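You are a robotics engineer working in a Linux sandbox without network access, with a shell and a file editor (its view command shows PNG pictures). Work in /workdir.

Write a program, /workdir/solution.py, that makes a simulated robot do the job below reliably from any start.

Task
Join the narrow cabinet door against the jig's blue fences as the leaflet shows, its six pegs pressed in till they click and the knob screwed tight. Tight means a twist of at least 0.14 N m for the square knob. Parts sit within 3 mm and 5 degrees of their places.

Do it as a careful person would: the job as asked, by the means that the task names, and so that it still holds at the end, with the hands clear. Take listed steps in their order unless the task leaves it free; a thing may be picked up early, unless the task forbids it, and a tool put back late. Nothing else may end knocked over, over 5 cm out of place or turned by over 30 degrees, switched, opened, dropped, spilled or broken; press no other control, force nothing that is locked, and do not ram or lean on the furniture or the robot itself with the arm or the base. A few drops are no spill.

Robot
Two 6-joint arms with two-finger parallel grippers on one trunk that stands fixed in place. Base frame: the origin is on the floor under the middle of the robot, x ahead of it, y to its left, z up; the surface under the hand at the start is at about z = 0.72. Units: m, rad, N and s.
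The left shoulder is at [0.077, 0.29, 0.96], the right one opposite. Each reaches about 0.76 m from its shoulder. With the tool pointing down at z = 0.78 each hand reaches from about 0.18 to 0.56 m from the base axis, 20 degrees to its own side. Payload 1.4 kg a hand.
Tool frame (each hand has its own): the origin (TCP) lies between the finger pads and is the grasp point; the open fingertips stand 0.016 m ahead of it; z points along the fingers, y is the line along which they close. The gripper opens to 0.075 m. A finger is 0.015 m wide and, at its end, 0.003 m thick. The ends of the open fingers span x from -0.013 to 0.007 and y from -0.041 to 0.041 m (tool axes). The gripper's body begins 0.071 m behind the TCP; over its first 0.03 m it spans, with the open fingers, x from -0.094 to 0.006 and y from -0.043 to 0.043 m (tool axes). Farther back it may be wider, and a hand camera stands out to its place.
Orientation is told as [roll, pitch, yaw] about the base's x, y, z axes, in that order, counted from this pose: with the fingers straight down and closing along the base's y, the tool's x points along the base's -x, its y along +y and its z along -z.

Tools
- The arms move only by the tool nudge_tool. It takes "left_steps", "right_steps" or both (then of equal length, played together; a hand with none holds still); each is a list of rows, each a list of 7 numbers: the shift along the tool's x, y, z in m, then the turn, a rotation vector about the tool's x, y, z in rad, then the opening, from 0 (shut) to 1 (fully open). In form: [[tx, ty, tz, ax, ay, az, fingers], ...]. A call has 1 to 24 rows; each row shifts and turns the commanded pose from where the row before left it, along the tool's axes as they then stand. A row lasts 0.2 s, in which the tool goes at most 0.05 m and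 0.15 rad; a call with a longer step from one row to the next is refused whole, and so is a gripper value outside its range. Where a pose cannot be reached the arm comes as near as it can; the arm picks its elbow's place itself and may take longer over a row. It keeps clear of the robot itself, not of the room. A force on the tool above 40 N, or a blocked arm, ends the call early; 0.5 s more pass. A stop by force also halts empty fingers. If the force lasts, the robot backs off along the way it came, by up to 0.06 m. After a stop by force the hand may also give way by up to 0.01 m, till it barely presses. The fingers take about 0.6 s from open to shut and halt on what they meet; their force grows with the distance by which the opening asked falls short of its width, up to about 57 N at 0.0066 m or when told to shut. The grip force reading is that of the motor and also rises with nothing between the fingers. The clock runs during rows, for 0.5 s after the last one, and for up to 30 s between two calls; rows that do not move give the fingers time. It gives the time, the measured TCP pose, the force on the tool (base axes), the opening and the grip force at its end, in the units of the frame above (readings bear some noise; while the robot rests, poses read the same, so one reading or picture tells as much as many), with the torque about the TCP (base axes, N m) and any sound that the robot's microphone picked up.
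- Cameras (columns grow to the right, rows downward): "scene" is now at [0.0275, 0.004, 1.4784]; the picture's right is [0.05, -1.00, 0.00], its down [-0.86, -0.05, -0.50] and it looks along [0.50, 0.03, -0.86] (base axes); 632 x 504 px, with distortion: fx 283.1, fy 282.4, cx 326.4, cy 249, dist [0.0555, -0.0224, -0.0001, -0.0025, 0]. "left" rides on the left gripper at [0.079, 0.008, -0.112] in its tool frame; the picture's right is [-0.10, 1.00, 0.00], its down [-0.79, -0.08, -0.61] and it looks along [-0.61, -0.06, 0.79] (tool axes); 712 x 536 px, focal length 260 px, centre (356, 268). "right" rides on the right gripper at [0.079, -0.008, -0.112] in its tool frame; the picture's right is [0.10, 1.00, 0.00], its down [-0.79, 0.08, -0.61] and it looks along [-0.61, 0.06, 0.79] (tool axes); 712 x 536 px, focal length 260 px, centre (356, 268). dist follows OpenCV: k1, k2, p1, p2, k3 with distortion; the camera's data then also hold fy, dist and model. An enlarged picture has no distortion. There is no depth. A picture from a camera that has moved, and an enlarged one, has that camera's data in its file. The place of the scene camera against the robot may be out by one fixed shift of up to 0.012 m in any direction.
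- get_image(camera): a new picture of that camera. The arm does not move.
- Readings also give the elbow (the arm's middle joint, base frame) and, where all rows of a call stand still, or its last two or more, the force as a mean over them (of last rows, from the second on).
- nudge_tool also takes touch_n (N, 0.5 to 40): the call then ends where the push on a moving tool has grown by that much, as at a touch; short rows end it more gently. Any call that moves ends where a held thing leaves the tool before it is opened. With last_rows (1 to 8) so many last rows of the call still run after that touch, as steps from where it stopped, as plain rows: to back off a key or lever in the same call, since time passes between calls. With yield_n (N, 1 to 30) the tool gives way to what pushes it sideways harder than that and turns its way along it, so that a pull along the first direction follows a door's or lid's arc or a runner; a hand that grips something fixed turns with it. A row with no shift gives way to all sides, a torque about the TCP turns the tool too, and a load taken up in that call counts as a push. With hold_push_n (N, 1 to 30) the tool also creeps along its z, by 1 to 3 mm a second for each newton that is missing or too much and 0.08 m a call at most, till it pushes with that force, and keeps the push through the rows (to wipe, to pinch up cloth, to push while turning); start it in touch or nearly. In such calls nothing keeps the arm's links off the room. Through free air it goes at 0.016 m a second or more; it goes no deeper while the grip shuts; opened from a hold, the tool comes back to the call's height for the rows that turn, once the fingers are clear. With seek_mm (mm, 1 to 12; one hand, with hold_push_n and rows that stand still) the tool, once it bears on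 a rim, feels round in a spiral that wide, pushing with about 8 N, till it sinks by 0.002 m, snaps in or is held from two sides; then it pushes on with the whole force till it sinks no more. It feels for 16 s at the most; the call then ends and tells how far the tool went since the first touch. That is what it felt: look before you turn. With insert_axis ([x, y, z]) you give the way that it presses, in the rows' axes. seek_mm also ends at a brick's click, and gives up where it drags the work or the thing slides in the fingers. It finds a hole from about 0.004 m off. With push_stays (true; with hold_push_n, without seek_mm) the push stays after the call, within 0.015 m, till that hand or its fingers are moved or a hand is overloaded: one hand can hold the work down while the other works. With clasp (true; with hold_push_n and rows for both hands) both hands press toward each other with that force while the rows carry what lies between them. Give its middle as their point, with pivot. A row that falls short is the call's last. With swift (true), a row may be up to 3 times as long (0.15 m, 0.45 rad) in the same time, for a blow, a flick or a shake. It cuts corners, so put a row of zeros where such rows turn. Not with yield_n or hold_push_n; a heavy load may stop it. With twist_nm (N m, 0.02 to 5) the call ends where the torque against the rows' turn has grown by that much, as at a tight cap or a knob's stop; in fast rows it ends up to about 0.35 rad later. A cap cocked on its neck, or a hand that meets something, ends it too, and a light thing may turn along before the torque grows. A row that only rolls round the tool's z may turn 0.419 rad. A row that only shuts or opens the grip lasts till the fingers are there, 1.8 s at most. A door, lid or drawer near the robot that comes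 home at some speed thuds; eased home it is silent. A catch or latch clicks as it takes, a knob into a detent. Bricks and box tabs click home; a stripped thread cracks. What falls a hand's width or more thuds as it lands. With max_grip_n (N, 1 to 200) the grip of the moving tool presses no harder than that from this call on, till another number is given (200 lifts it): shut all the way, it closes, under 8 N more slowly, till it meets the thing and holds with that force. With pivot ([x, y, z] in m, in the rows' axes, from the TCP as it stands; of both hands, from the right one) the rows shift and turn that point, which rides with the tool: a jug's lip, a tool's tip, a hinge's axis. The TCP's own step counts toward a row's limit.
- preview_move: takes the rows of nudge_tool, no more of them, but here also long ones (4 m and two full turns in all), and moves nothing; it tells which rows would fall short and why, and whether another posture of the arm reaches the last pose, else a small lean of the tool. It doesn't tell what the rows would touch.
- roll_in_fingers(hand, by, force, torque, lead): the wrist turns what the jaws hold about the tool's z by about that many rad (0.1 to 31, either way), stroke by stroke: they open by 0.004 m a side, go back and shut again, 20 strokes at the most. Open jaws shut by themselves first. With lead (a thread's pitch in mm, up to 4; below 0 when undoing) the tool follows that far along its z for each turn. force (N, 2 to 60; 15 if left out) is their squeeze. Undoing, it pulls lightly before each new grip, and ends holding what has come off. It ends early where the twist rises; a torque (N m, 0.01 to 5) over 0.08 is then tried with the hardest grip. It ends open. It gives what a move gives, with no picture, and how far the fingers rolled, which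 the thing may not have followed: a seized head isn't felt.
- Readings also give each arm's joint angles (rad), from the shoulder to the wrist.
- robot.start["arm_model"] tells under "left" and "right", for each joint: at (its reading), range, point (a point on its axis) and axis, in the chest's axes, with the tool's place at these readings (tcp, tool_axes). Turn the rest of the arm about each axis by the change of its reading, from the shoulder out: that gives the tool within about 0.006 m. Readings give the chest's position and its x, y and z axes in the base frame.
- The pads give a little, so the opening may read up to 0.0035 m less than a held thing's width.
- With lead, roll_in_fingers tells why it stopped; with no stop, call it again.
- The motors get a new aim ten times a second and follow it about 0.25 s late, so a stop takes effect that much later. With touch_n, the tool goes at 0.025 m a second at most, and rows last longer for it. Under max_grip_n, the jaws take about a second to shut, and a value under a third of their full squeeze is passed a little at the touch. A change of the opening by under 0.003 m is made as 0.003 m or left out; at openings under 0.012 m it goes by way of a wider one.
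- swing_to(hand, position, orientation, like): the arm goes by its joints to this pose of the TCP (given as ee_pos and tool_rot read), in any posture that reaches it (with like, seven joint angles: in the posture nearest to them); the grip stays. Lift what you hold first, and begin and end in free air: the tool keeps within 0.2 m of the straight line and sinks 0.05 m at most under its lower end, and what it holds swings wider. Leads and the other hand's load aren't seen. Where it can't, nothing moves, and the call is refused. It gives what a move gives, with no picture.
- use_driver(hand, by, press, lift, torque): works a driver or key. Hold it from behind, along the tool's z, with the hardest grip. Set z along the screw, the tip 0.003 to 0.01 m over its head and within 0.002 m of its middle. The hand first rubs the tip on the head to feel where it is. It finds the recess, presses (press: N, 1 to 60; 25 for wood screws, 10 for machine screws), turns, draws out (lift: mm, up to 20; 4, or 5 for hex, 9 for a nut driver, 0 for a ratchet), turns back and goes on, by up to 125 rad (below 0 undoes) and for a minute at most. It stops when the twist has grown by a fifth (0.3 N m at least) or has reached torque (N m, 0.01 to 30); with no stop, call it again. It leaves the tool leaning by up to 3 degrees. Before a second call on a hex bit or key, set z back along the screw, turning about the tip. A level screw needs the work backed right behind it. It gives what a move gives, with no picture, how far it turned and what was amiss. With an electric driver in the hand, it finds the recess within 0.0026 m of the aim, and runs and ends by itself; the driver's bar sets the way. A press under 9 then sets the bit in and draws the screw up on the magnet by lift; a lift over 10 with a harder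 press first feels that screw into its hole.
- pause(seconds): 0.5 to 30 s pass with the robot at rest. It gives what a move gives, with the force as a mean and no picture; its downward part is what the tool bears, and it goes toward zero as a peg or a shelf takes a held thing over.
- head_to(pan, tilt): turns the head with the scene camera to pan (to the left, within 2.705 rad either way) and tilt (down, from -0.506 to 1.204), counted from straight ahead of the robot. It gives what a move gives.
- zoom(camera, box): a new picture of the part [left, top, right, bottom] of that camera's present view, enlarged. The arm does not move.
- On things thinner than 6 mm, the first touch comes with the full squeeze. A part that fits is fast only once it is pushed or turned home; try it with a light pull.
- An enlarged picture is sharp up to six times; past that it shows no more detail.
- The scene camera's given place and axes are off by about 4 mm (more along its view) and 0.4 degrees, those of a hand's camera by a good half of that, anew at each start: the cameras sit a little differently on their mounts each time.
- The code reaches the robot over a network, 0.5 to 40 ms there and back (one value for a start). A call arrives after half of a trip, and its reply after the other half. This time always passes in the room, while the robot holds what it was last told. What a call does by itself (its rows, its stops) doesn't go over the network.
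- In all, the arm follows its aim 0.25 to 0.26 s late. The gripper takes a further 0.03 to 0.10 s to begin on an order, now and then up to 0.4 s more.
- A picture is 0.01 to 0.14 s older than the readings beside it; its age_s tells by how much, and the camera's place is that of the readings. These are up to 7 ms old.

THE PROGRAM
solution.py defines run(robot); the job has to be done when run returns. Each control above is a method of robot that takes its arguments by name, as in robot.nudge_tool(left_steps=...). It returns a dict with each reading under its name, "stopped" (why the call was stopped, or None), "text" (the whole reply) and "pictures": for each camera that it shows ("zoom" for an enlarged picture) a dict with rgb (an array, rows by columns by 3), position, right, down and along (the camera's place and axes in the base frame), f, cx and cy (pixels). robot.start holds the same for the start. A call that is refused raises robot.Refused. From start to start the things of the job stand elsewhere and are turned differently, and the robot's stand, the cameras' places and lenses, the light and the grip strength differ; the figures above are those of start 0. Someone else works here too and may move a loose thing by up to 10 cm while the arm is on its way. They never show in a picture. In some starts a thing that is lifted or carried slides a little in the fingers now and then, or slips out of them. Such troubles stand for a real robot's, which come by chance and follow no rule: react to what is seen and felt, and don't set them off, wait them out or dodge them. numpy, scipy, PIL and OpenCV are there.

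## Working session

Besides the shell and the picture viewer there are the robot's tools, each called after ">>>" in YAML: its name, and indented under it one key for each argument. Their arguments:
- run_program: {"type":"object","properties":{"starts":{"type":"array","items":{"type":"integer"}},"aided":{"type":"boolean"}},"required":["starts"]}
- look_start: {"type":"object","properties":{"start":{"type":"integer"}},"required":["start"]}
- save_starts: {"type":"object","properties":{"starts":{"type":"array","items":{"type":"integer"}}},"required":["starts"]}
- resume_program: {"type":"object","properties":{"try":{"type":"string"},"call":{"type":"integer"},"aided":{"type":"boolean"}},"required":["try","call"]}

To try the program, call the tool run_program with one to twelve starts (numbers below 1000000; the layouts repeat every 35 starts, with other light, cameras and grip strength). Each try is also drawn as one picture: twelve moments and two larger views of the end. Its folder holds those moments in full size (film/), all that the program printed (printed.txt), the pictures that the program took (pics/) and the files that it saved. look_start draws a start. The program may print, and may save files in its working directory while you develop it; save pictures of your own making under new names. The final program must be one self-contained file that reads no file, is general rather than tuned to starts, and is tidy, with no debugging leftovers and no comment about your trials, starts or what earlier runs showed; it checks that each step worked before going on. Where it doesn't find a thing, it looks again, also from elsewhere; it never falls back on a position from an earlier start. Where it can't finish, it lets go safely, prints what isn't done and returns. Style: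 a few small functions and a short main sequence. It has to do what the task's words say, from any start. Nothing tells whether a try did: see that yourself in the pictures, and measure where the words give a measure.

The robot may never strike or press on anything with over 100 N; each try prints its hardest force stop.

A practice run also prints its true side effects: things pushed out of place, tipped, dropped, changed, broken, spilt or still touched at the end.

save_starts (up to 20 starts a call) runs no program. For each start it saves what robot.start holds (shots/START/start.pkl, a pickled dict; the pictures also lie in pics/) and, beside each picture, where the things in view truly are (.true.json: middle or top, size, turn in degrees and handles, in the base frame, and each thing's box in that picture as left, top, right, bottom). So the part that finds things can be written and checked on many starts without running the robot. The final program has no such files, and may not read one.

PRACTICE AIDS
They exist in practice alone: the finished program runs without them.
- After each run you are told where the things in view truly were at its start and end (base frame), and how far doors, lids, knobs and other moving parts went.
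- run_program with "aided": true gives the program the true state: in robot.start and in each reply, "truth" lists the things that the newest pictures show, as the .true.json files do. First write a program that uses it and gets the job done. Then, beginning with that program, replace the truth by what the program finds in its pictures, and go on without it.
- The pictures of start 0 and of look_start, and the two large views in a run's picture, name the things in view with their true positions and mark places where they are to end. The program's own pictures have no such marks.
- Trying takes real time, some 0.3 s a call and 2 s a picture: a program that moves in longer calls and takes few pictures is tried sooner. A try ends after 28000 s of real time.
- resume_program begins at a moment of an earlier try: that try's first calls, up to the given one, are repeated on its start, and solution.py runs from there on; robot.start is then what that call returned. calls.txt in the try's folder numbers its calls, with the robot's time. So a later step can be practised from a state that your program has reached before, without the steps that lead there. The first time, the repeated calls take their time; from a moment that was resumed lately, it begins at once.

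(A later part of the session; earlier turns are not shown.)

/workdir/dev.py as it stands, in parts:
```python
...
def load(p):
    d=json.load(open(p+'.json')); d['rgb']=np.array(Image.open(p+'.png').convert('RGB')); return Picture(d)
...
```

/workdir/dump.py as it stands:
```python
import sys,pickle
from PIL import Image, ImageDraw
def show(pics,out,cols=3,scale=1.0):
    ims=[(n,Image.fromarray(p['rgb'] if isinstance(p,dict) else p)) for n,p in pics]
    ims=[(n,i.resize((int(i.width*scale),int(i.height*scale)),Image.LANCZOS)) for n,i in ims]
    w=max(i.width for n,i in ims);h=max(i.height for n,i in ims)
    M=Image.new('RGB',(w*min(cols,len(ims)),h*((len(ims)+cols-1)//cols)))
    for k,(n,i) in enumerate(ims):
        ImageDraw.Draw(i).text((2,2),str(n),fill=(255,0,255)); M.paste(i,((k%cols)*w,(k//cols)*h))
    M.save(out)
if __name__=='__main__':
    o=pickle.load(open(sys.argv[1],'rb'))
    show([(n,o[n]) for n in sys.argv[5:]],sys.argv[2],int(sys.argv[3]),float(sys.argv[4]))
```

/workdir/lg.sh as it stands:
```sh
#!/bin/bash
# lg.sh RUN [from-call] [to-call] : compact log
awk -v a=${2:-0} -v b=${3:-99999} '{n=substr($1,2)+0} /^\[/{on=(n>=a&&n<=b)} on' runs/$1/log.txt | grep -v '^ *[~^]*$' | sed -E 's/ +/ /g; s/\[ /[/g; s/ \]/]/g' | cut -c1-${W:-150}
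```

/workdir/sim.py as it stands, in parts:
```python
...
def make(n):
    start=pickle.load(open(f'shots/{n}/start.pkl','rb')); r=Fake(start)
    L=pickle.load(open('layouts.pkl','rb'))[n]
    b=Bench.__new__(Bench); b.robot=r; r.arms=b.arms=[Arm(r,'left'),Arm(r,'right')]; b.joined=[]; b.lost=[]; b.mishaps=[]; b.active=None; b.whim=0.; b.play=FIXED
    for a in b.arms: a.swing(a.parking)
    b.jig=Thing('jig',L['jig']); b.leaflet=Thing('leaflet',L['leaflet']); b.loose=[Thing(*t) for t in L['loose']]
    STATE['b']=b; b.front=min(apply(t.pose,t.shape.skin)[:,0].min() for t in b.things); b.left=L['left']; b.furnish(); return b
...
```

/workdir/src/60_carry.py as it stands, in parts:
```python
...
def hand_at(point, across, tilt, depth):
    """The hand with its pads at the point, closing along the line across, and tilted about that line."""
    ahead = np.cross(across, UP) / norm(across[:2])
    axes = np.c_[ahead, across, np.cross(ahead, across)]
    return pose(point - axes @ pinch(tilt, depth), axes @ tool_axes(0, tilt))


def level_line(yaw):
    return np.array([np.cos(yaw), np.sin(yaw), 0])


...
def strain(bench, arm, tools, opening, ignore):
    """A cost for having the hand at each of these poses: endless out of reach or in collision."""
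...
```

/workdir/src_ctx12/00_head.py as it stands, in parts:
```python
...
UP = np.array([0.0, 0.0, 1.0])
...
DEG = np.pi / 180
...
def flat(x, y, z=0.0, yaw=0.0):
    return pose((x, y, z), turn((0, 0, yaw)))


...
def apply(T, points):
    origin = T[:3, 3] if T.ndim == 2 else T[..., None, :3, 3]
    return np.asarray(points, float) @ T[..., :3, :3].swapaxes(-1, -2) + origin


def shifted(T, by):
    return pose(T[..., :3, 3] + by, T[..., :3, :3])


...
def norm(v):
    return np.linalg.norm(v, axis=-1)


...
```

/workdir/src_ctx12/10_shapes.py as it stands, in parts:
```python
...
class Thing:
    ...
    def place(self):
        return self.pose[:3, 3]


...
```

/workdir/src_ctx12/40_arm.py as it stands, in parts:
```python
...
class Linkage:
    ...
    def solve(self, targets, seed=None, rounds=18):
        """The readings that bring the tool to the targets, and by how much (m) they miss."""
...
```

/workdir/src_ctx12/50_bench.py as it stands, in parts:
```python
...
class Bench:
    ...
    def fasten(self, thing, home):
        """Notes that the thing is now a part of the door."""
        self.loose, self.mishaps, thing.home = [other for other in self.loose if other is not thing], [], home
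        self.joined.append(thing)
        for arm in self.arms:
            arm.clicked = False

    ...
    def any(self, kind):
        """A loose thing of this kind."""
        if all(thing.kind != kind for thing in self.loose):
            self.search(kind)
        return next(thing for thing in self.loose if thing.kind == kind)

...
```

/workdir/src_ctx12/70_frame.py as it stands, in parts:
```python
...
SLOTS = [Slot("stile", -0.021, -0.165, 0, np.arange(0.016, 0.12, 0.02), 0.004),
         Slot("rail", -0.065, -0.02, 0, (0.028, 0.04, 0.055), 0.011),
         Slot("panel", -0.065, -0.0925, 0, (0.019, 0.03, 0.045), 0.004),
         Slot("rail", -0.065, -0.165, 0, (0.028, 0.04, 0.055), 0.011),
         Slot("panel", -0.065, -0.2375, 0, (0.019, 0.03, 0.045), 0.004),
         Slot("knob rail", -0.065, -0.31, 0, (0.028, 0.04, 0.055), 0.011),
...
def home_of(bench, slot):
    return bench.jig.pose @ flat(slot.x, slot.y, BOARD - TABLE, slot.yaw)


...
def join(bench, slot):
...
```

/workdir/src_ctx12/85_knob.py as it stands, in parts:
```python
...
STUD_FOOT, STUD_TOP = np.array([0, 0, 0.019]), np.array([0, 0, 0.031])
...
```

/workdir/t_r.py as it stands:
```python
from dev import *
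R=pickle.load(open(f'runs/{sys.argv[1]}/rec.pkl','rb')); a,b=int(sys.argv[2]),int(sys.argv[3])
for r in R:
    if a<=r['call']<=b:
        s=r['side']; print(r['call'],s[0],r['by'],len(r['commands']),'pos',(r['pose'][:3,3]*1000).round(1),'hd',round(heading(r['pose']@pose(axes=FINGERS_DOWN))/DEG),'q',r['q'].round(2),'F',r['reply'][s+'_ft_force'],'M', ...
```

```bash
cd /workdir && W=190 ./lg.sh 048_start131 1470 1600 | grep -v "press" | head -70; python t_r.py 048_start131 1480 1505 | cut -c1-210
```

```text
[1475] o181 look right 0.84 arm [-1. -0.7 -0.4 0.2 -0.1 -0.1] knob 0.86 [-0.1 0.4 0.9]
[1480] grasp right knob [0.55 -0.13 0.75] tilt 10 miss [0.3 0.5 0.3 -0. 0.4 0.2] [3.3 -0.1 -0.2]
[1484] turned right False 179 z 0.991 [1.55 0.5 0.] False
[1487] > right hand out of reach, approached as far as the arm can: row 1 (row 1: joint 4 at its end (1 is at the shoulder); short by 0.006 m and 0.035 rad)
[1490] o182 look right 0.88 arm [-3.8 0.8 -0.9 -0.1 0.2 0.2] knob 0.90 [1.2 -0.8 0.5]
[1491] > right hand out of reach, approached as far as the arm can: row 16 (row 16: joint 4 at its end (1 is at the shoulder); short by 0.003 m and 0.052 rad)
[1492] > right hand out of reach, approached as far as the arm can: row 4 (row 4: joint 4, 6 at its end (1 is at the shoulder); short by 0.001 m and 0.052 rad)
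[1493] > right hand out of reach, approached as far as the arm can: row 1 (row 1: joint 4, 6 at its end (1 is at the shoulder); short by 0.001 m and 0.052 rad)
[1504] > right hand out of reach, approached as far as the arm can: row 1 (row 1: the arm can't take that pose from this posture; short by 0.005 m and 0.0 rad)
[1505] > right hand out of reach, approached as far as the arm can: row 1 (row 1: the arm can't take that pose from this posture; short by 0.003 m and 0.0 rad)
[1506] > right hand out of reach, approached as far as the arm can: row 1 (row 1: the arm can't take that pose from this posture; short by 0.004 m and 0.0 rad)
[1508] > right hand out of reach, approached as far as the arm can: row 1 (row 1: the arm can't take that pose from this posture; short by 0.007 m and 0.0 rad)
[1509] > right hand out of reach, approached as far as the arm can: row 1 (row 1: the arm can't take that pose from this posture; short by 0.005 m and 0.0 rad)
[1510] > right hand out of reach, approached as far as the arm can: row 1 (row 1: the arm can't take that pose from this posture; short by 0.004 m and 0.0 rad)
[1511] > right hand out of reach, approached as far as the arm can: row 1 (row 1: the arm can't take that pose from this posture; short by 0.004 m and 0.0 rad)
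[1512] > right hand out of reach, approached as far as the arm can: row 1 (row 1: the arm can't take that pose from this posture; short by 0.003 m and 0.0 rad)
[1514] > right hand out of reach, approached as far as the arm can: row 1 (row 1: the arm can't take that pose from this posture; short by 0.005 m and 0.0 rad)
[1515] > right hand out of reach, approached as far as the arm can: row 1 (row 1: the arm can't take that pose from this posture; short by 0.004 m and 0.0 rad)
[1517] > right hand out of reach, approached as far as the arm can: row 1 (row 1: the arm can't take that pose from this posture; short by 0.003 m and 0.0 rad)
[1518] > right hand out of reach, approached as far as the arm can: row 1 (row 1: the arm can't take that pose from this posture; short by 0.003 m and 0.0 rad)
[1519] > right hand out of reach, approached as far as the arm can: row 1 (row 1: the arm can't take that pose from this posture; short by 0.003 m and 0.0 rad)
[1520] > right hand out of reach, approached as far as the arm can: row 1 (row 1: the arm can't take that pose from this posture; short by 0.003 m and 0.0 rad)
[1521] > right hand out of reach, approached as far as the arm can: row 1 (row 1: the arm can't take that pose from this posture; short by 0.003 m and 0.0 rad)
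[1522] > right hand out of reach, approached as far as the arm can: row 1 (row 1: the arm can't take that pose from this posture; short by 0.003 m and 0.0 rad)
[1523] > right hand out of reach, approached as far as the arm can: row 1 (row 1: the arm can't take that pose from this posture; short by 0.003 m and 0.0 rad)
[1524] > right hand out of reach, approached as far as the arm can: row 1 (row 1: the arm can't take that pose from this posture; short by 0.003 m and 0.0 rad)
[1525] > right hand out of reach, approached as far as the arm can: row 1 (row 1: the arm can't take that pose from this posture; short by 0.004 m and 0.0 rad)
[1526] > right hand out of reach, approached as far as the arm can: row 1 (row 1: the arm can't take that pose from this posture; short by 0.004 m and 0.0 rad)
[1527] > right hand out of reach, approached as far as the arm can: row 1 (row 1: the arm can't take that pose from this posture; short by 0.004 m and 0.0 rad)
[1528] > right hand out of reach, approached as far as the arm can: row 1 (row 1: the arm can't take that pose from this posture; short by 0.003 m and 0.0 rad)
[1529] > right hand out of reach, approached as far as the arm can: row 1 (row 1: the arm can't take that pose from this posture; short by 0.004 m and 0.0 rad)
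[1530] > right hand out of reach, approached as far as the arm can: row 1 (row 1: the arm can't take that pose from this posture; short by 0.003 m and 0.0 rad)
[1531] > right hand out of reach, approached as far as the arm can: row 1 (row 1: the arm can't take that pose from this posture; short by 0.004 m and 0.0 rad)
[1532] > right hand out of reach, approached as far as the arm can: row 1 (row 1: the arm can't take that pose from this posture; short by 0.003 m and 0.0 rad)
[1534] > right hand out of reach, approached as far as the arm can: row 1 (row 1: the arm can't take that pose from this posture; short by 0.005 m and 0.0 rad)
[1535] > right hand out of reach, approached as far as the arm can: row 1 (row 1: the arm can't take that pose from this posture; short by 0.003 m and 0.0 rad)
[1536] > right hand out of reach, approached as far as the arm can: row 1 (row 1: the arm can't take that pose from this posture; short by 0.003 m and 0.0 rad)
[1538] > right hand out of reach, approached as far as the arm can: row 1 (row 1: the arm can't take that pose from this posture; short by 0.006 m and 0.0 rad)
[1539] > right hand out of reach, approached as far as the arm can: row 1 (row 1: the arm can't take that pose from this posture; short by 0.003 m and 0.0 rad)
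[1540] > right hand out of reach, approached as far as the arm can: row 1 (row 1: the arm can't take that pose from this posture; short by 0.004 m and 0.0 rad)
[1541] > right hand out of reach, approached as far as the arm can: row 1 (row 1: the arm can't take that pose from this posture; short by 0.003 m and 0.0 rad)
[1542] > right hand out of reach, approached as far as the arm can: row 1 (row 1: the arm can't take that pose from this posture; short by 0.003 m and 0.0 rad)
[1544] > right hand out of reach, approached as far as the arm can: row 1 (row 1: the arm can't take that pose from this posture; short by 0.004 m and 0.0 rad)
[1545] > right hand out of reach, approached as far as the arm can: row 1 (row 1: the arm can't take that pose from this posture; short by 0.003 m and 0.0 rad)
[1546] > right hand out of reach, approached as far as the arm can: row 1 (row 1: the arm can't take that pose from this posture; short by 0.004 m and 0.0 rad)
[1547] > right hand out of reach, approached as far as the arm can: row 1 (row 1: the arm can't take that pose from this posture; short by 0.004 m and 0.0 rad)
[1548] > right hand out of reach, approached as far as the arm can: row 1 (row 1: the arm can't take that pose from this posture; short by 0.004 m and 0.0 rad)
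[1549] > right hand out of reach, approached as far as the arm can: row 1 (row 1: the arm can't take that pose from this posture; short by 0.003 m and 0.0 rad)
[1550] > right hand out of reach, approached as far as the arm can: row 1 (row 1: the arm can't take that pose from this posture; short by 0.003 m and 0.0 rad)
[1551] > right hand out of reach, approached as far as the arm can: row 1 (row 1: the arm can't take that pose from this posture; short by 0.003 m and 0.0 rad)
[1552] > right hand out of reach, approached as far as the arm can: row 1 (row 1: the arm can't take that pose from this posture; short by 0.003 m and 0.0 rad)
[1554] > right hand out of reach, approached as far as the arm can: row 1 (row 1: the arm can't take that pose from this posture; short by 0.003 m and 0.0 rad)
[1556] > right hand out of reach, approached as far as the arm can: row 1 (row 1: the arm can't take that pose from this posture; short by 0.003 m and 0.0 rad)
[1580] grasp right knob [0.55 -0.14 0.75] tilt 10 miss [-9.2 -1.9 -1.2 3.8 2.9 -84.8] [0.8 -0.1 0.]
[1580] TROUBLE close_on < stroke < screw_knob < go_on < attempt Trouble("the fingers don't get round the knob")
[1588] fallen knob [(1.41, 0.72, 0), (1.41, 0.72, 0), (1.41, 0.71, 0)]
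[1588] o183 found, missing [] [('knob', 0.72, 0)]
[1589] o184 inspect stile 0.96 0.89 [-0. -0.1 0.1]
[1589] offset door 25.856 [-17.64 -13.62] -3.693
[1591] o185 look right 0.76 arm [-0.1 -0.3 0.1 -0. -0. 0.2] stile 0.89 [-0.3 -0.5 0.1]
[1596] beside right 28 [-5.22 0.31 0.02]
[1598] shift [15.6 -0.3 -0.3] err [-7.7 -1.7 0.8] dq [-20. 29. -50.] q3 1.36 [-6.5 -1.5 5.6]
[1598] pushed [-1.7 -1.7 0.8 -0.4 2.1 -0.9] [-6.5 -1.5 5.6]
1480 r lower 2 pos [ 550.  -136.1  783. ] hd 112 q [ 0.34  1.26  0.58  1.28  1.37 -1.6 ] F [3.3, -0.1, -0.2] M [-0.04, 0.03, 0.04] w 0.0653 
1481 r close_on 2 pos [ 550.5 -135.7  786.5] hd 112 q [ 0.34  1.27  0.56  1.3   1.37 -1.6 ] F [-5.0, -1.3, -2.4] M [-0.05, -0.06, 0.01] w 0.0293 
1484 r follow 60 pos [ 548.4 -132.7  783.6] hd -68 q [0.29 1.23 0.63 1.23 1.72 1.49] F [1.9, 0.7, -2.9] M [0.05, -0.02, 0.05] w 0.0293 
1485 r let_go 2 pos [ 548.6 -132.6  783.9] hd -68 q [0.29 1.23 0.63 1.23 1.72 1.49] F [-0.7, 0.5, -0.7] M [-0.03, -0.04, 0.04] w 0.0373 
1486 r follow 4 pos [ 553.7 -131.5  813.9] hd -68 q [0.29 1.35 0.29 1.46 1.72 1.49] F [-0.6, 0.1, 0.5] M [0.01, -0.02, 0.01] w 0.0373 
1488 r follow 29 pos [ 540.7 -146.5  811.8] hd -47 q [0.28 1.3  0.4  1.4  1.75 1.12] F [2.5, 0.6, -0.6] M [0.05, 0.07, -0.02] w 0.0553 
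1495 r follow 102 pos [ 545.5 -152.4  804.7] hd -13 q [0.28 1.16 0.69 1.1  1.68 0.52] F [-3.0, -0.8, -0.2] M [0.0, 0.0, -0.02] w 0.0653 
1500 r follow 106 pos [ 562.6 -160.2  785. ] hd 19 q [ 0.25  1.26  0.59  1.07  1.51 -0.06] F [-0.5, 0.0, -0.9] M [0.01, -0.01, -0.05] w 0.0653 
1501 r lower 2 pos [ 561.8 -161.2  793.1] hd 20 q [ 0.25  1.26  0.56  1.11  1.51 -0.08] F [-3.8, -0.6, 0.4] M [0.02, -0.04, -0.02] w 0.0653 
1502 r lower 2 pos [ 564.8 -159.6  789.3] hd 20 q [ 0.25  1.33  0.43  1.16  1.51 -0.08] F [-0.2, -0.2, 0.6] M [-0.02, -0.06, -0.01] w 0.0653 
1503 r lower 2 pos [ 567.4 -158.8  791.7] hd 21 q [ 0.25  1.37  0.33  1.21  1.5  -0.09] F [-1.1, 0.6, 0.3] M [-0.01, 0.01, -0.01] w 0.0653 
1504 r lower 2 pos [ 567.  -159.   791.6] hd 21 q [ 0.25  1.37  0.33  1.22  1.5  -0.09] F [-0.3, 0.7, 0.2] M [0.0, -0.02, -0.03] w 0.0653 
1505 r lower 2 pos [ 567.1 -158.5  791.1] hd 21 q [ 0.25  1.38  0.31  1.23  1.5  -0.1 ] F [-1.4, 0.7, 1.5] M [0.03, -0.01, -0.05] w 0.0653 
```

```bash
cd /workdir && cat runs/04[0-8]_*/log.txt | grep -a "   >" | sed -E 's/^\[[0-9]+\] +> //; s/[-0-9.]+/N/g; s/(left|right)/S/g' | cut -c1-170 | sort | uniq -c | sort -rn | head -40; for d in runs/04[6-8]_*; do n=$(grep -ac "out of reach, appr" $d/log.txt); [ "$n" != 0 ] && echo $d $n; done
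```

```text
    203 heard: snap
     56 stopped in row N (S hand): the torque grew by the amount asked; the commanded pose is now the measured one
     45 S hand out of reach, approached as far as the arm can: row N (row N: the arm can't take that pose from this posture; short by N m and N rad)
     20 stopped in row N (S hand): the held thing S the tool; the commanded pose is now the measured one
     10 stopped in row N (S hand): the force on the tool changed by as much as was asked; the commanded pose now lies on the row's line, as far along as the tool got
      6 stopped in row N (S hand): the force on the tool passed its limit at N N (the readings are from after the stop); the commanded pose is now the measured one
      3 S hand out of reach, approached as far as the arm can: row N (row N: joint N at its end (N is at the shoulder); short by N m and N rad)
      2 S hand out of reach, approached as far as the arm can: row N (row N: joint N, N at its end (N is at the shoulder); short by N m and N rad)
      1 stopped in row N (S hand): the arm was blocked (hand on something outside); the commanded pose is now the measured one
      1 stopped (S hand): the force on the tool passed its limit at N N (the readings are from after the stop); the commanded pose is now the measured one
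      1 heard: thud, thud
      1 S hand out of reach, approached as far as the arm can: row N (row N: the arm would meet the robot's body; short by N m and N rad) | stopped in row N (S hand): the arm was
runs/047_start127 1
runs/048_start131 49
runs/048_start138 1
```

```bash
cd /workdir && cat sim.py sim2.sh dev.py | head -150
```

```text
"""offline planning harness: perfect arms, no pictures"""
exec(open('dev.py').read())
import traceback
VERB='-v' in sys.argv
class Refused(Exception): pass
class Fake:
    Refused=Refused
    def __init__(s,start):
        s.start=start; s.L={h:Linkage(start,h) for h in ('left','right')}; s.calls=0
        for l in s.L.values(): l.errors=l.errors*0
        s.cmd={h:read_pose(start,h) for h in s.L}; s.q={h:l.zero for h,l in s.L.items()}; s.w={h:.075 for h in s.L}; s.rows=0
    def reply(s):
        r={'stopped':None,'text':''}
        for h,l in s.L.items():
            T=l.chain(s.q[h])[0]; r[h+'_ee_pos']=T[:3,3]; r[h+'_tool_rot']=Rotation.from_matrix(T[:3,:3]@FINGERS_DOWN).as_euler('xyz'); r[h+'_width']=s.w[h]; r[h+'_ft_force']=[0,0,0]; r[h+'_joint angles']=np.insert(s.q[h],2,0); r[h+'_moment']=[0,0,0]
        return r
    def nudge_tool(s,**k):
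        s.calls+=1
        for h in s.L:
            for row in k.get(h+'_steps',[]):
                assert norm(row[:3])<=.05 and norm(row[3:6])<=.15 and 0<=row[6]<=1,row
                s.cmd[h]=s.cmd[h]@pose(row[:3],turn(row[3:6])); s.rows+=1
                held=s.arms[h=='right'].held
                s.w[h]=max(row[6]*.075,{'peg':.014,'knob':.03,'stile':.042,'panel':.058}.get(held.kind,.04) if held else 0)
            if h+'_steps' in k: s.q[h]=s.L[h].solve(s.cmd[h],s.q[h],40)[0]
        return s.reply()
    def swing_to(s,hand,position,orientation,**k):
        s.calls+=1; s.cmd[hand]=pose(position,Rotation.from_euler('xyz',orientation).as_matrix()@FINGERS_DOWN); s.q[hand]=s.L[hand].solve(s.cmd[hand])[0]; return s.reply()
FRICTION_LAG=FRICTION_LAG*0; USUAL_ERRORS=USUAL_ERRORS*0
Bench.look=lambda *a,**k:1.0
Bench.inspect=lambda s,*a:s.use(None)
Bench.survey=lambda s,**k:s.use(None)
Arm.find_mount=lambda s:True
check_hold=lambda arm:None
def find_peg_again(b,a,p):
    if .1<abs(p.pose[2,2])<.93 and p.place[2]<BOARD+.01: p.pose=flat(*p.place,np.arctan2(-p.pose[1,2],-p.pose[0,2]))@on_side(0)
    if abs(p.pose[2,2])<.5 and p.place[2]<BOARD+.01: p.pose[2,3]=TABLE+.007
def _creep(s,spot,point=(0,0,0),*a,**k): s.move(shifted(s.pose,spot-apply(s.pose,point))); return False
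Arm.creep=_creep
def peg_height(bench,arm,peg,stile,mouth):
    h=0. if STATE['home'] else .004; peg.pose=pose(apply(stile.pose,mouth)+(0.005+h)*UP); return h
STATE={}
def press(arm,stile,mouth,force):
    STATE['home']=force>20; arm.held.pose=arm.pose@inverse(arm.hold); let_go(arm); arm.clicked=force>20
def stroke(bench,knob,rail,firm):
    arm,grip,steps=best_stroke(bench,knob); NOTE.append(f'{arm.side[0]}x{steps}'); hover(bench,arm,knob,grip); return True
knob_height=lambda *a:0.
NOTE=[]
def debug(what,*a):
    if what=='grasp': NOTE.append(f"{a[0].side[0].upper()}{round(np.arcsin(-a[2][2,0])/DEG)}")
    if what=='depth': NOTE.append(f'>{a[1]}')
    if what=='drawn':
        NOTE.append(f'DRAG{a[4]}' if a[2] else f'PUSH{a[4]}'); t=STATE['b'].focus
        if t.kind!='peg': t.pose=shifted(t.pose,a[3]*.0003)
        elif not a[2]: t.pose=flat(*t.place,np.arctan2(a[3][1],a[3][0]))@on_side(.002)
    if what=='put' and a[1].kind=='peg' and abs(a[2][2,2])>.1: NOTE.append(f'LEAN{round(np.arccos(a[2][2,2])/DEG)}')
    if what=='beside': NOTE.append(f'{a[0][0]}{a[1]}')
    if what=='trouble': NOTE.append('TROUBLE('+'<'.join(f.name for f in traceback.extract_tb(sys.exc_info()[2])[:1:-1])+': '+str(sys.exc_info()[1])+')')
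    if what=='plan' and VERB: print('   ',*a)
def make(n):
    start=pickle.load(open(f'shots/{n}/start.pkl','rb')); r=Fake(start)
    L=pickle.load(open('layouts.pkl','rb'))[n]
    b=Bench.__new__(Bench); b.robot=r; r.arms=b.arms=[Arm(r,'left'),Arm(r,'right')]; b.joined=[]; b.lost=[]; b.mishaps=[]; b.active=None; b.whim=0.; b.play=FIXED
    for a in b.arms: a.swing(a.parking)
    b.jig=Thing('jig',L['jig']); b.leaflet=Thing('leaflet',L['leaflet']); b.loose=[Thing(*t) for t in L['loose']]
    STATE['b']=b; b.front=min(apply(t.pose,t.shape.skin)[:,0].min() for t in b.things); b.left=L['left']; b.furnish(); return b
def trial(n,parts):
    b=make(n); t0=time.time(); NOTE.clear()
    try:
        if 'f' in parts:
            for a in b.arms: b.calibrate(a)
        for slot in SLOTS:
            if 'f' in parts: NOTE.append('|'); attempt(b,go_on)
            else:
                p=next(t for t in b.loose if t.kind==slot.kind); p.pose=home_of(b,slot); b.fasten(p,p.pose)
        for hole in HOLES if 'p' in parts else ():
            if any(t.kind=='peg' for t in b.loose): NOTE.append('|'); attempt(b,go_on)
        if 'k' in parts: NOTE.append('|'); attempt(b,screw_knob)
        res='ok'
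    except Trouble as e: res='FAIL '+str(e)
    seen=[]
    for x in NOTE:
        if not (x.startswith('TROUBLE') and x in seen): seen.append(x)
    print(n,res,f'{time.time()-t0:.0f}s',' '.join(seen),flush=True)
if __name__=='__main__':
    for n in eval(sys.argv[2]): trial(n,sys.argv[1])
export OMP_NUM_THREADS=1 OPENBLAS_NUM_THREADS=1
(timeout 570 python sim.py $1 "list(${2:-range(35)})[::2]" > /tmp/a.txt 2>&1 &  timeout 570 python sim.py $1 "list(${2:-range(35)})[1::2]" > /tmp/b.txt 2>&1; wait); cat /tmp/a.txt /tmp/b.txt | grep -v '^ *[~^]*$' | sort -n -s | cut -c1-${W:-200}
import glob,pickle,sys,time,os
import numpy as np
np.set_printoptions(precision=2,suppress=True,linewidth=200)
for f in sorted(glob.glob('/workdir/src/[0-8]*.py')): exec(compile(open(f).read(),f,'exec'))
from dump import show
def overlay(fit,k=0):
    pic=fit.pictures[k]; im=pic.rgb.copy(); u=fit.project(pic,fit.visible())[0]
    for w in u: cv2.circle(im,(int(w[0]*16),int(w[1]*16)),12,(255,0,0),-1,cv2.LINE_AA,4)
    return im
KIND={'door stile':('stile',90),'door rail':('rail',90),'knob rail':('knob rail',90),'raised panel':('panel',90),'square knob':('knob',0),'peg holder':('holder',90)}
def from_truth(truth):
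    out=[]
    for t in truth:
        if t['name'] in KIND:
            k,a=KIND[t['name']]; out.append(Thing(k,flat(*t['centre'][:2],round(t['foot_top_z'][0],3),(t['yaw']+a)*DEG)))
    return out
def read_pose(r,h): return pose(r[h+'_ee_pos'],Rotation.from_euler('xyz',r[h+'_tool_rot']).as_matrix()@FINGERS_DOWN)
def draw(pic,cam,things,im=None,col=(255,0,0)):
    im=pic.rgb.copy() if im is None else im
    for t in things:
        f=Fit([pic],cam,np.eye(4),FIXED,[(t,FIXED)]); u=f.project(pic,f.visible())[0]
        for w in u: cv2.circle(im,(int(w[0]*16),int(w[1]*16)),10,col,-1,cv2.LINE_AA,4)
        c=pic.pixels(cam,t.place); cv2.putText(im,f'{t.kind} {t.match:.2f}',(int(c[0]),int(c[1])),0,0.45,(255,255,0),1)
    return im
def debug(*a): pass
import json
from PIL import Image
def load(p):
    d=json.load(open(p+'.json')); d['rgb']=np.array(Image.open(p+'.png').convert('RGB')); return Picture(d)
def load_raw(p):
    d=json.load(open(p+'.json')); d['rgb']=np.array(Image.open(p+'.png').convert('RGB')); return d
def surveys(run):
    """all head mosaics of a run"""
    fs=sorted(glob.glob(f'/workdir/runs/{run}/pics/*.png'),key=lambda f:int(os.path.basename(f).split('_')[0])); out=[]
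    for i,f in enumerate(fs):
        if f.endswith('scene.png') and len(fs)>i+6 and all(g.endswith('zoom.png') for g in fs[i+1:i+7]): out.append(mosaic([load_raw(g[:-4]) for g in fs[i+1:i+7]]))
    return out
def mosaic_at(run,last):
    fs=[glob.glob(f'/workdir/runs/{run}/pics/{k:03d}_zoom.png')[0][:-4] for k in range(last-5,last+1)]
    return mosaic([load_raw(f) for f in fs])
def crop(im,pic,cam,place,r=110,scale=2):
    c=pic.pixels(cam,place).astype(int); p=np.pad(im,((r,r),(r,r),(0,0))); return cv2.resize(p[c[1]:c[1]+2*r,c[0]:c[0]+2*r],None,fx=scale,fy=scale,interpolation=cv2.INTER_CUBIC)
```

```bash
cd /workdir && cat > t_k.py <<'EOF'
import sys
sys.argv=['x']
exec(open('sim.py').read().split("if __name__")[0])
for n in range(35):
    b=make(n)
    for slot in SLOTS:
        p=next(t for t in b.loose if t.kind==slot.kind); p.pose=home_of(b,slot); b.fasten(p,p.pose)
    knob=b.any('knob'); knob.pose=flat(*apply(b.joined[5].pose,STUD_FOOT),0)
    out=[]
    for lim in (0.36,0.5,0.6,0.7):
        best=(0,)
        for arm in b.arms:
            for tilt in (0,10,20,30,40):
                tools=np.array([hand_at(apply(knob.pose,(0,0,.021)),level_line(k*15*DEG+np.pi/2),tilt*DEG,.007) for k in range(-12,13)])
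                c=strain(b,arm,tools,.055,[knob]); q=arm.solve(tools)[0]; qa=arm.solve(shifted(tools,.045*UP),q)[0]
                ok=(c<=7)&(qa[:,2]>=lim)
                run=max(len(x) for x in ''.join('1' if o else '0' for o in ok).split('0'))-1
                if min(run,12)>best[0]: best=(min(run,12),arm.side[0],tilt)
        out.append(best)
    print(n,knob.place.round(3),out,flush=True)
EOF
python t_k.py
```

```text
0 [ 0.56 -0.04  0.75] [(8, 'r', 40), (8, 'r', 40), (8, 'r', 40), (7, 'r', 40)]
1 [ 0.51 -0.03  0.75] [(10, 'r', 20), (10, 'r', 20), (10, 'r', 20), (10, 'r', 30)]
2 [ 0.5  -0.13  0.75] [(12, 'r', 0), (12, 'r', 0), (12, 'r', 0), (12, 'r', 10)]
3 [ 0.46 -0.08  0.75] [(12, 'r', 0), (12, 'r', 0), (12, 'r', 0), (12, 'r', 0)]
4 [ 0.5  -0.03  0.75] [(12, 'r', 10), (12, 'r', 10), (10, 'r', 20), (10, 'r', 20)]
5 [ 0.46 -0.14  0.75] [(12, 'r', 0), (12, 'r', 0), (12, 'r', 0), (12, 'r', 0)]
6 [ 0.56 -0.08  0.75] [(9, 'r', 30), (9, 'r', 30), (9, 'r', 30), (9, 'r', 40)]
7 [ 0.5  -0.18  0.75] [(12, 'r', 0), (12, 'r', 0), (12, 'r', 0), (12, 'r', 0)]
8 [ 0.51 -0.04  0.75] [(12, 'r', 10), (10, 'r', 20), (10, 'r', 20), (10, 'r', 20)]
9 [ 0.51 -0.18  0.75] [(12, 'r', 0), (12, 'r', 0), (12, 'r', 0), (12, 'r', 0)]
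10 [ 0.5  -0.08  0.75] [(12, 'r', 10), (12, 'r', 10), (12, 'r', 10), (12, 'r', 10)]
11 [ 0.41 -0.08  0.75] [(12, 'l', 10), (12, 'r', 0), (12, 'r', 0), (12, 'r', 0)]
12 [ 0.46 -0.08  0.75] [(12, 'r', 0), (12, 'r', 0), (12, 'r', 0), (12, 'r', 0)]
13 [ 0.56 -0.13  0.75] [(10, 'r', 20), (10, 'r', 20), (10, 'r', 30), (10, 'r', 40)]
14 [0.46 0.01 0.75] [(12, 'l', 10), (12, 'l', 10), (12, 'l', 10), (12, 'l', 10)]
15 [ 0.56 -0.03  0.75] [(8, 'r', 40), (8, 'r', 40), (8, 'r', 40), (7, 'r', 40)]
16 [ 0.51 -0.09  0.75] [(12, 'r', 10), (12, 'r', 10), (12, 'r', 10), (12, 'r', 10)]
17 [ 0.41 -0.08  0.75] [(12, 'l', 10), (12, 'l', 10), (12, 'l', 10), (12, 'r', 0)]
18 [ 0.56 -0.03  0.75] [(8, 'r', 40), (8, 'r', 40), (8, 'r', 40), (7, 'r', 40)]
19 [ 0.5  -0.09  0.75] [(12, 'r', 10), (12, 'r', 10), (12, 'r', 10), (12, 'r', 10)]
20 [ 0.56 -0.03  0.75] [(8, 'r', 40), (8, 'r', 40), (8, 'r', 40), (7, 'r', 40)]
21 [ 0.51 -0.03  0.75] [(10, 'r', 20), (10, 'r', 20), (10, 'r', 20), (10, 'r', 30)]
22 [ 0.56 -0.13  0.75] [(10, 'r', 20), (10, 'r', 20), (10, 'r', 30), (9, 'r', 30)]
23 [ 0.51 -0.08  0.75] [(12, 'r', 10), (12, 'r', 10), (12, 'r', 10), (12, 'r', 10)]
24 [ 0.56 -0.04  0.75] [(8, 'r', 40), (8, 'r', 40), (8, 'r', 40), (8, 'r', 40)]
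25 [0.56 0.02 0.75] [(8, 'l', 40), (8, 'l', 40), (8, 'l', 40), (7, 'l', 40)]
26 [ 0.56 -0.13  0.75] [(10, 'r', 30), (10, 'r', 30), (10, 'r', 40), (9, 'r', 30)]
27 [ 0.46 -0.18  0.75] [(12, 'r', 0), (12, 'r', 0), (12, 'r', 0), (12, 'r', 0)]
28 [ 0.51 -0.18  0.75] [(12, 'r', 0), (12, 'r', 0), (12, 'r', 0), (12, 'r', 0)]
29 [ 0.45 -0.03  0.75] [(12, 'l', 10), (12, 'l', 10), (12, 'l', 10), (12, 'r', 10)]
30 [ 0.5  -0.08  0.75] [(12, 'r', 10), (12, 'r', 10), (12, 'r', 10), (12, 'r', 10)]
31 [ 0.45 -0.04  0.75] [(12, 'l', 10), (12, 'l', 10), (12, 'r', 0), (12, 'r', 10)]
32 [ 0.46 -0.13  0.75] [(12, 'r', 0), (12, 'r', 0), (12, 'r', 0), (12, 'r', 0)]
33 [ 0.56 -0.13  0.75] [(11, 'r', 20), (10, 'r', 20), (10, 'r', 30), (10, 'r', 40)]
34 [ 0.55 -0.09  0.75] [(9, 'r', 20), (9, 'r', 30), (9, 'r', 30), (9, 'r', 30)]
```

```bash
cd /workdir && for s in 132 133 137; do echo == $s; W=200 ./lg.sh 048_start$s | grep -av "press" | grep -a -B7 -A3 "TROUBLE.*out of reach" | head -14; done
```

```text
== 132
[1561] grasp right knob [0.46 -0.18 0.75] tilt 0 miss [0.8 0.1 -0.2 -0.3 0.8 0.2] [1.8 -0.1 -0.7]
[1565] turned right False 179 z -1.441 [1.2 0.7 0.] False
[1571] o190 look right 0.87 arm [-0. -0.6 0. 0.1 -0. -0.1] knob 0.82 [-0.4 1. 0.]
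[1576] grasp right knob [0.46 -0.18 0.75] tilt 10 miss [0.3 -0.1 0.6 -0.3 0.7 0.3] [-1.9 -0.3 0.7]
[1580] turned right False 178 z -0.790 [1.1 0.35 0.] False
[1586] o191 look right 0.82 arm [0.1 -0.5 0.4 0.1 0.1 -0.1] knob 0.83 [-2.2 0.2 -0.3]
[1591] grasp right knob [0.46 -0.18 0.75] tilt 10 miss [-0. 0.1 1. -0.3 0.5 0.9] [-1.6 -0.7 0.4]
[1592] TROUBLE move < stroke < screw_knob < go_on < attempt Trouble('the way is out of reach')
[1602] fallen knob [(1.39, 0.71, 1), (1.39, 0.71, 1), (1.38, 0.71, 1)]
[1602] o192 found, missing [] [('knob', 0.71, 1)]
[1603] o193 inspect stile 0.93 0.87 [-0.2 0. 0.2]
== 133
[1373] grasp right knob [0.51 -0.18 0.75] tilt 0 miss [-0.6 -0. 0.8 -0.2 0.4 -0.2] [-0.9 -1. -0.3]
[1377] turned right False 180 z 1.911 [0.48 0.38 0.] False
[1382] o186 look right 0.85 arm [0.4 -0.6 -0.4 0.1 -0. -0.1] knob 0.77 [0.4 0.4 0.2]
[1393] grasp right knob [0.51 -0.18 0.75] tilt 0 miss [-0.1 0.2 -0.6 -0.2 0.6 0.2] [3. 0.8 -0.1]
[1397] turned right False 150 z 3.103 [0.71 0.4 0.] False
[1403] o187 look right 0.87 arm [-0.1 -0.3 -0.3 0.1 0.1 -0.1] knob 0.84 [-0.1 0.9 0.]
[1407] grasp right knob [0.51 -0.18 0.75] tilt 0 miss [0. -0.1 0.5 -0.1 0.3 0.1] [-2.9 -0.8 -1.7]
[1408] TROUBLE move < stroke < screw_knob < go_on < attempt Trouble('the way is out of reach')
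[1418] fallen knob [(1.4, 0.79, 1), (1.38, 0.79, 0), (1.38, 0.81, 0)]
[1418] o188 found, missing [] [('knob', 0.79, 1)]
[1419] o189 inspect stile 0.91 0.89 [-0.1 -0.1 0.1]
--
[1464] grasp right knob [0.51 -0.18 0.75] tilt 0 miss [0.2 0.4 0.8 -0.1 0.3 -0.4] [-0.9 -0.9 0.8]
[1468] turned right False -180 z 2.935 [1.75 0.22 0.] False
== 137
[1617] grasp right knob [0.46 -0.14 0.75] tilt 1 miss [-0.6 -0.7 -0.4 -0.4 -0. 0.1] [-1.6 -0.5 0.4]
[1621] turned right False 180 z -0.514 [4.89 0.9 0.] False
[1627] o206 look right 0.74 arm [0.4 -0.1 0.1 0.1 0.3 -0.] knob 0.73 [-3. 1.8 0.3]
[1634] grasp right knob [0.45 -0.14 0.75] tilt 0 miss [-0.3 -0.2 -0.7 -0.4 0.2 -0.] [-2. 0. 0.7]
[1638] turned right False 180 z -1.342 [5. 1.19 0.] False
[1644] o207 look right 0.74 arm [1.6 -0. -0.1 0.2 0.2 0.] knob 0.69 [-1.1 0.5 -2.4]
[1654] grasp right knob [0.45 -0.14 0.75] tilt 10 miss [1.1 -0. -0.5 -0.4 -0.3 0.1] [-1.5 -1. 0.4]
[1655] TROUBLE move < stroke < screw_knob < go_on < attempt Trouble('the way is out of reach')
[1665] fallen knob [(1.54, 0.75, 1), (1.53, 0.74, 2), (1.5, 0.75, 2)]
[1665] o208 found, missing [] [('knob', 0.75, 1)]
[1666] o209 inspect stile 0.91 0.86 [-0.1 0. 0.]
```

```bash
cd /workdir && cat > t_park.py <<'EOF'
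from dev import *
out=[]
for d in sorted(glob.glob('runs/04[678]_*')):
    try: R=pickle.load(open(d+'/rec.pkl','rb'))
    except Exception: continue
    for s in ('left','right'):
        S=[r for r in R if r['side']==s]
        for a,b in zip(S,S[1:]):
            if norm(b['c0'][:2,3]-(0.15,0.55 if s=='left' else -.55))<.01:
                out.append((a['pose'][2,3],a['q'][2],d,a['call'],round(np.arccos(-a['pose'][2,2])/DEG)))
out.sort(); print(len(out)); 
for o in out[:15]: print(o)
print(np.percentile([o[1] for o in out],[0,1,5,10,25,50]))
EOF
python t_park.py
```

```text
1822
(np.float64(0.8314087536640475), np.float64(0.4790995456101964), 'runs/046_start112', 275, 9)
(np.float64(0.8370565652615531), np.float64(2.0079461295228613), 'runs/048_start131', 1581, 15)
(np.float64(0.8516169406721662), np.float64(0.4672645436456381), 'runs/048_start139', 1455, 44)
(np.float64(0.8549081840681978), np.float64(0.7854222576750978), 'runs/048_start139', 2047, 16)
(np.float64(0.8562487169599591), np.float64(0.3728603275184376), 'runs/047_start120', 61, 40)
(np.float64(0.8707706092803711), np.float64(0.347240273178652), 'runs/047_start127', 95, 18)
(np.float64(0.8712962817557429), np.float64(0.5192736730880589), 'runs/047_start118', 1527, 54)
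(np.float64(0.871482631417087), np.float64(0.5403639545395771), 'runs/047_start118', 1379, 54)
(np.float64(0.8719210837440128), np.float64(0.5148733477570915), 'runs/047_start118', 391, 55)
(np.float64(0.8719709995843884), np.float64(0.6069275974485278), 'runs/048_start138', 895, 30)
(np.float64(0.8728663708420517), np.float64(0.6949528938763205), 'runs/048_start158', 86, 34)
(np.float64(0.8730665056536154), np.float64(1.3808988363426333), 'runs/047_start122', 449, 33)
(np.float64(0.8731541114575974), np.float64(0.6692295734089787), 'runs/047_start128', 323, 19)
(np.float64(0.873219691307413), np.float64(0.779310727904556), 'runs/047_start128', 107, 21)
(np.float64(0.8732553767711634), np.float64(0.46478629315511494), 'runs/048_start129', 1031, 45)
[0.25 0.31 0.46 0.71 1.06 1.47]
```

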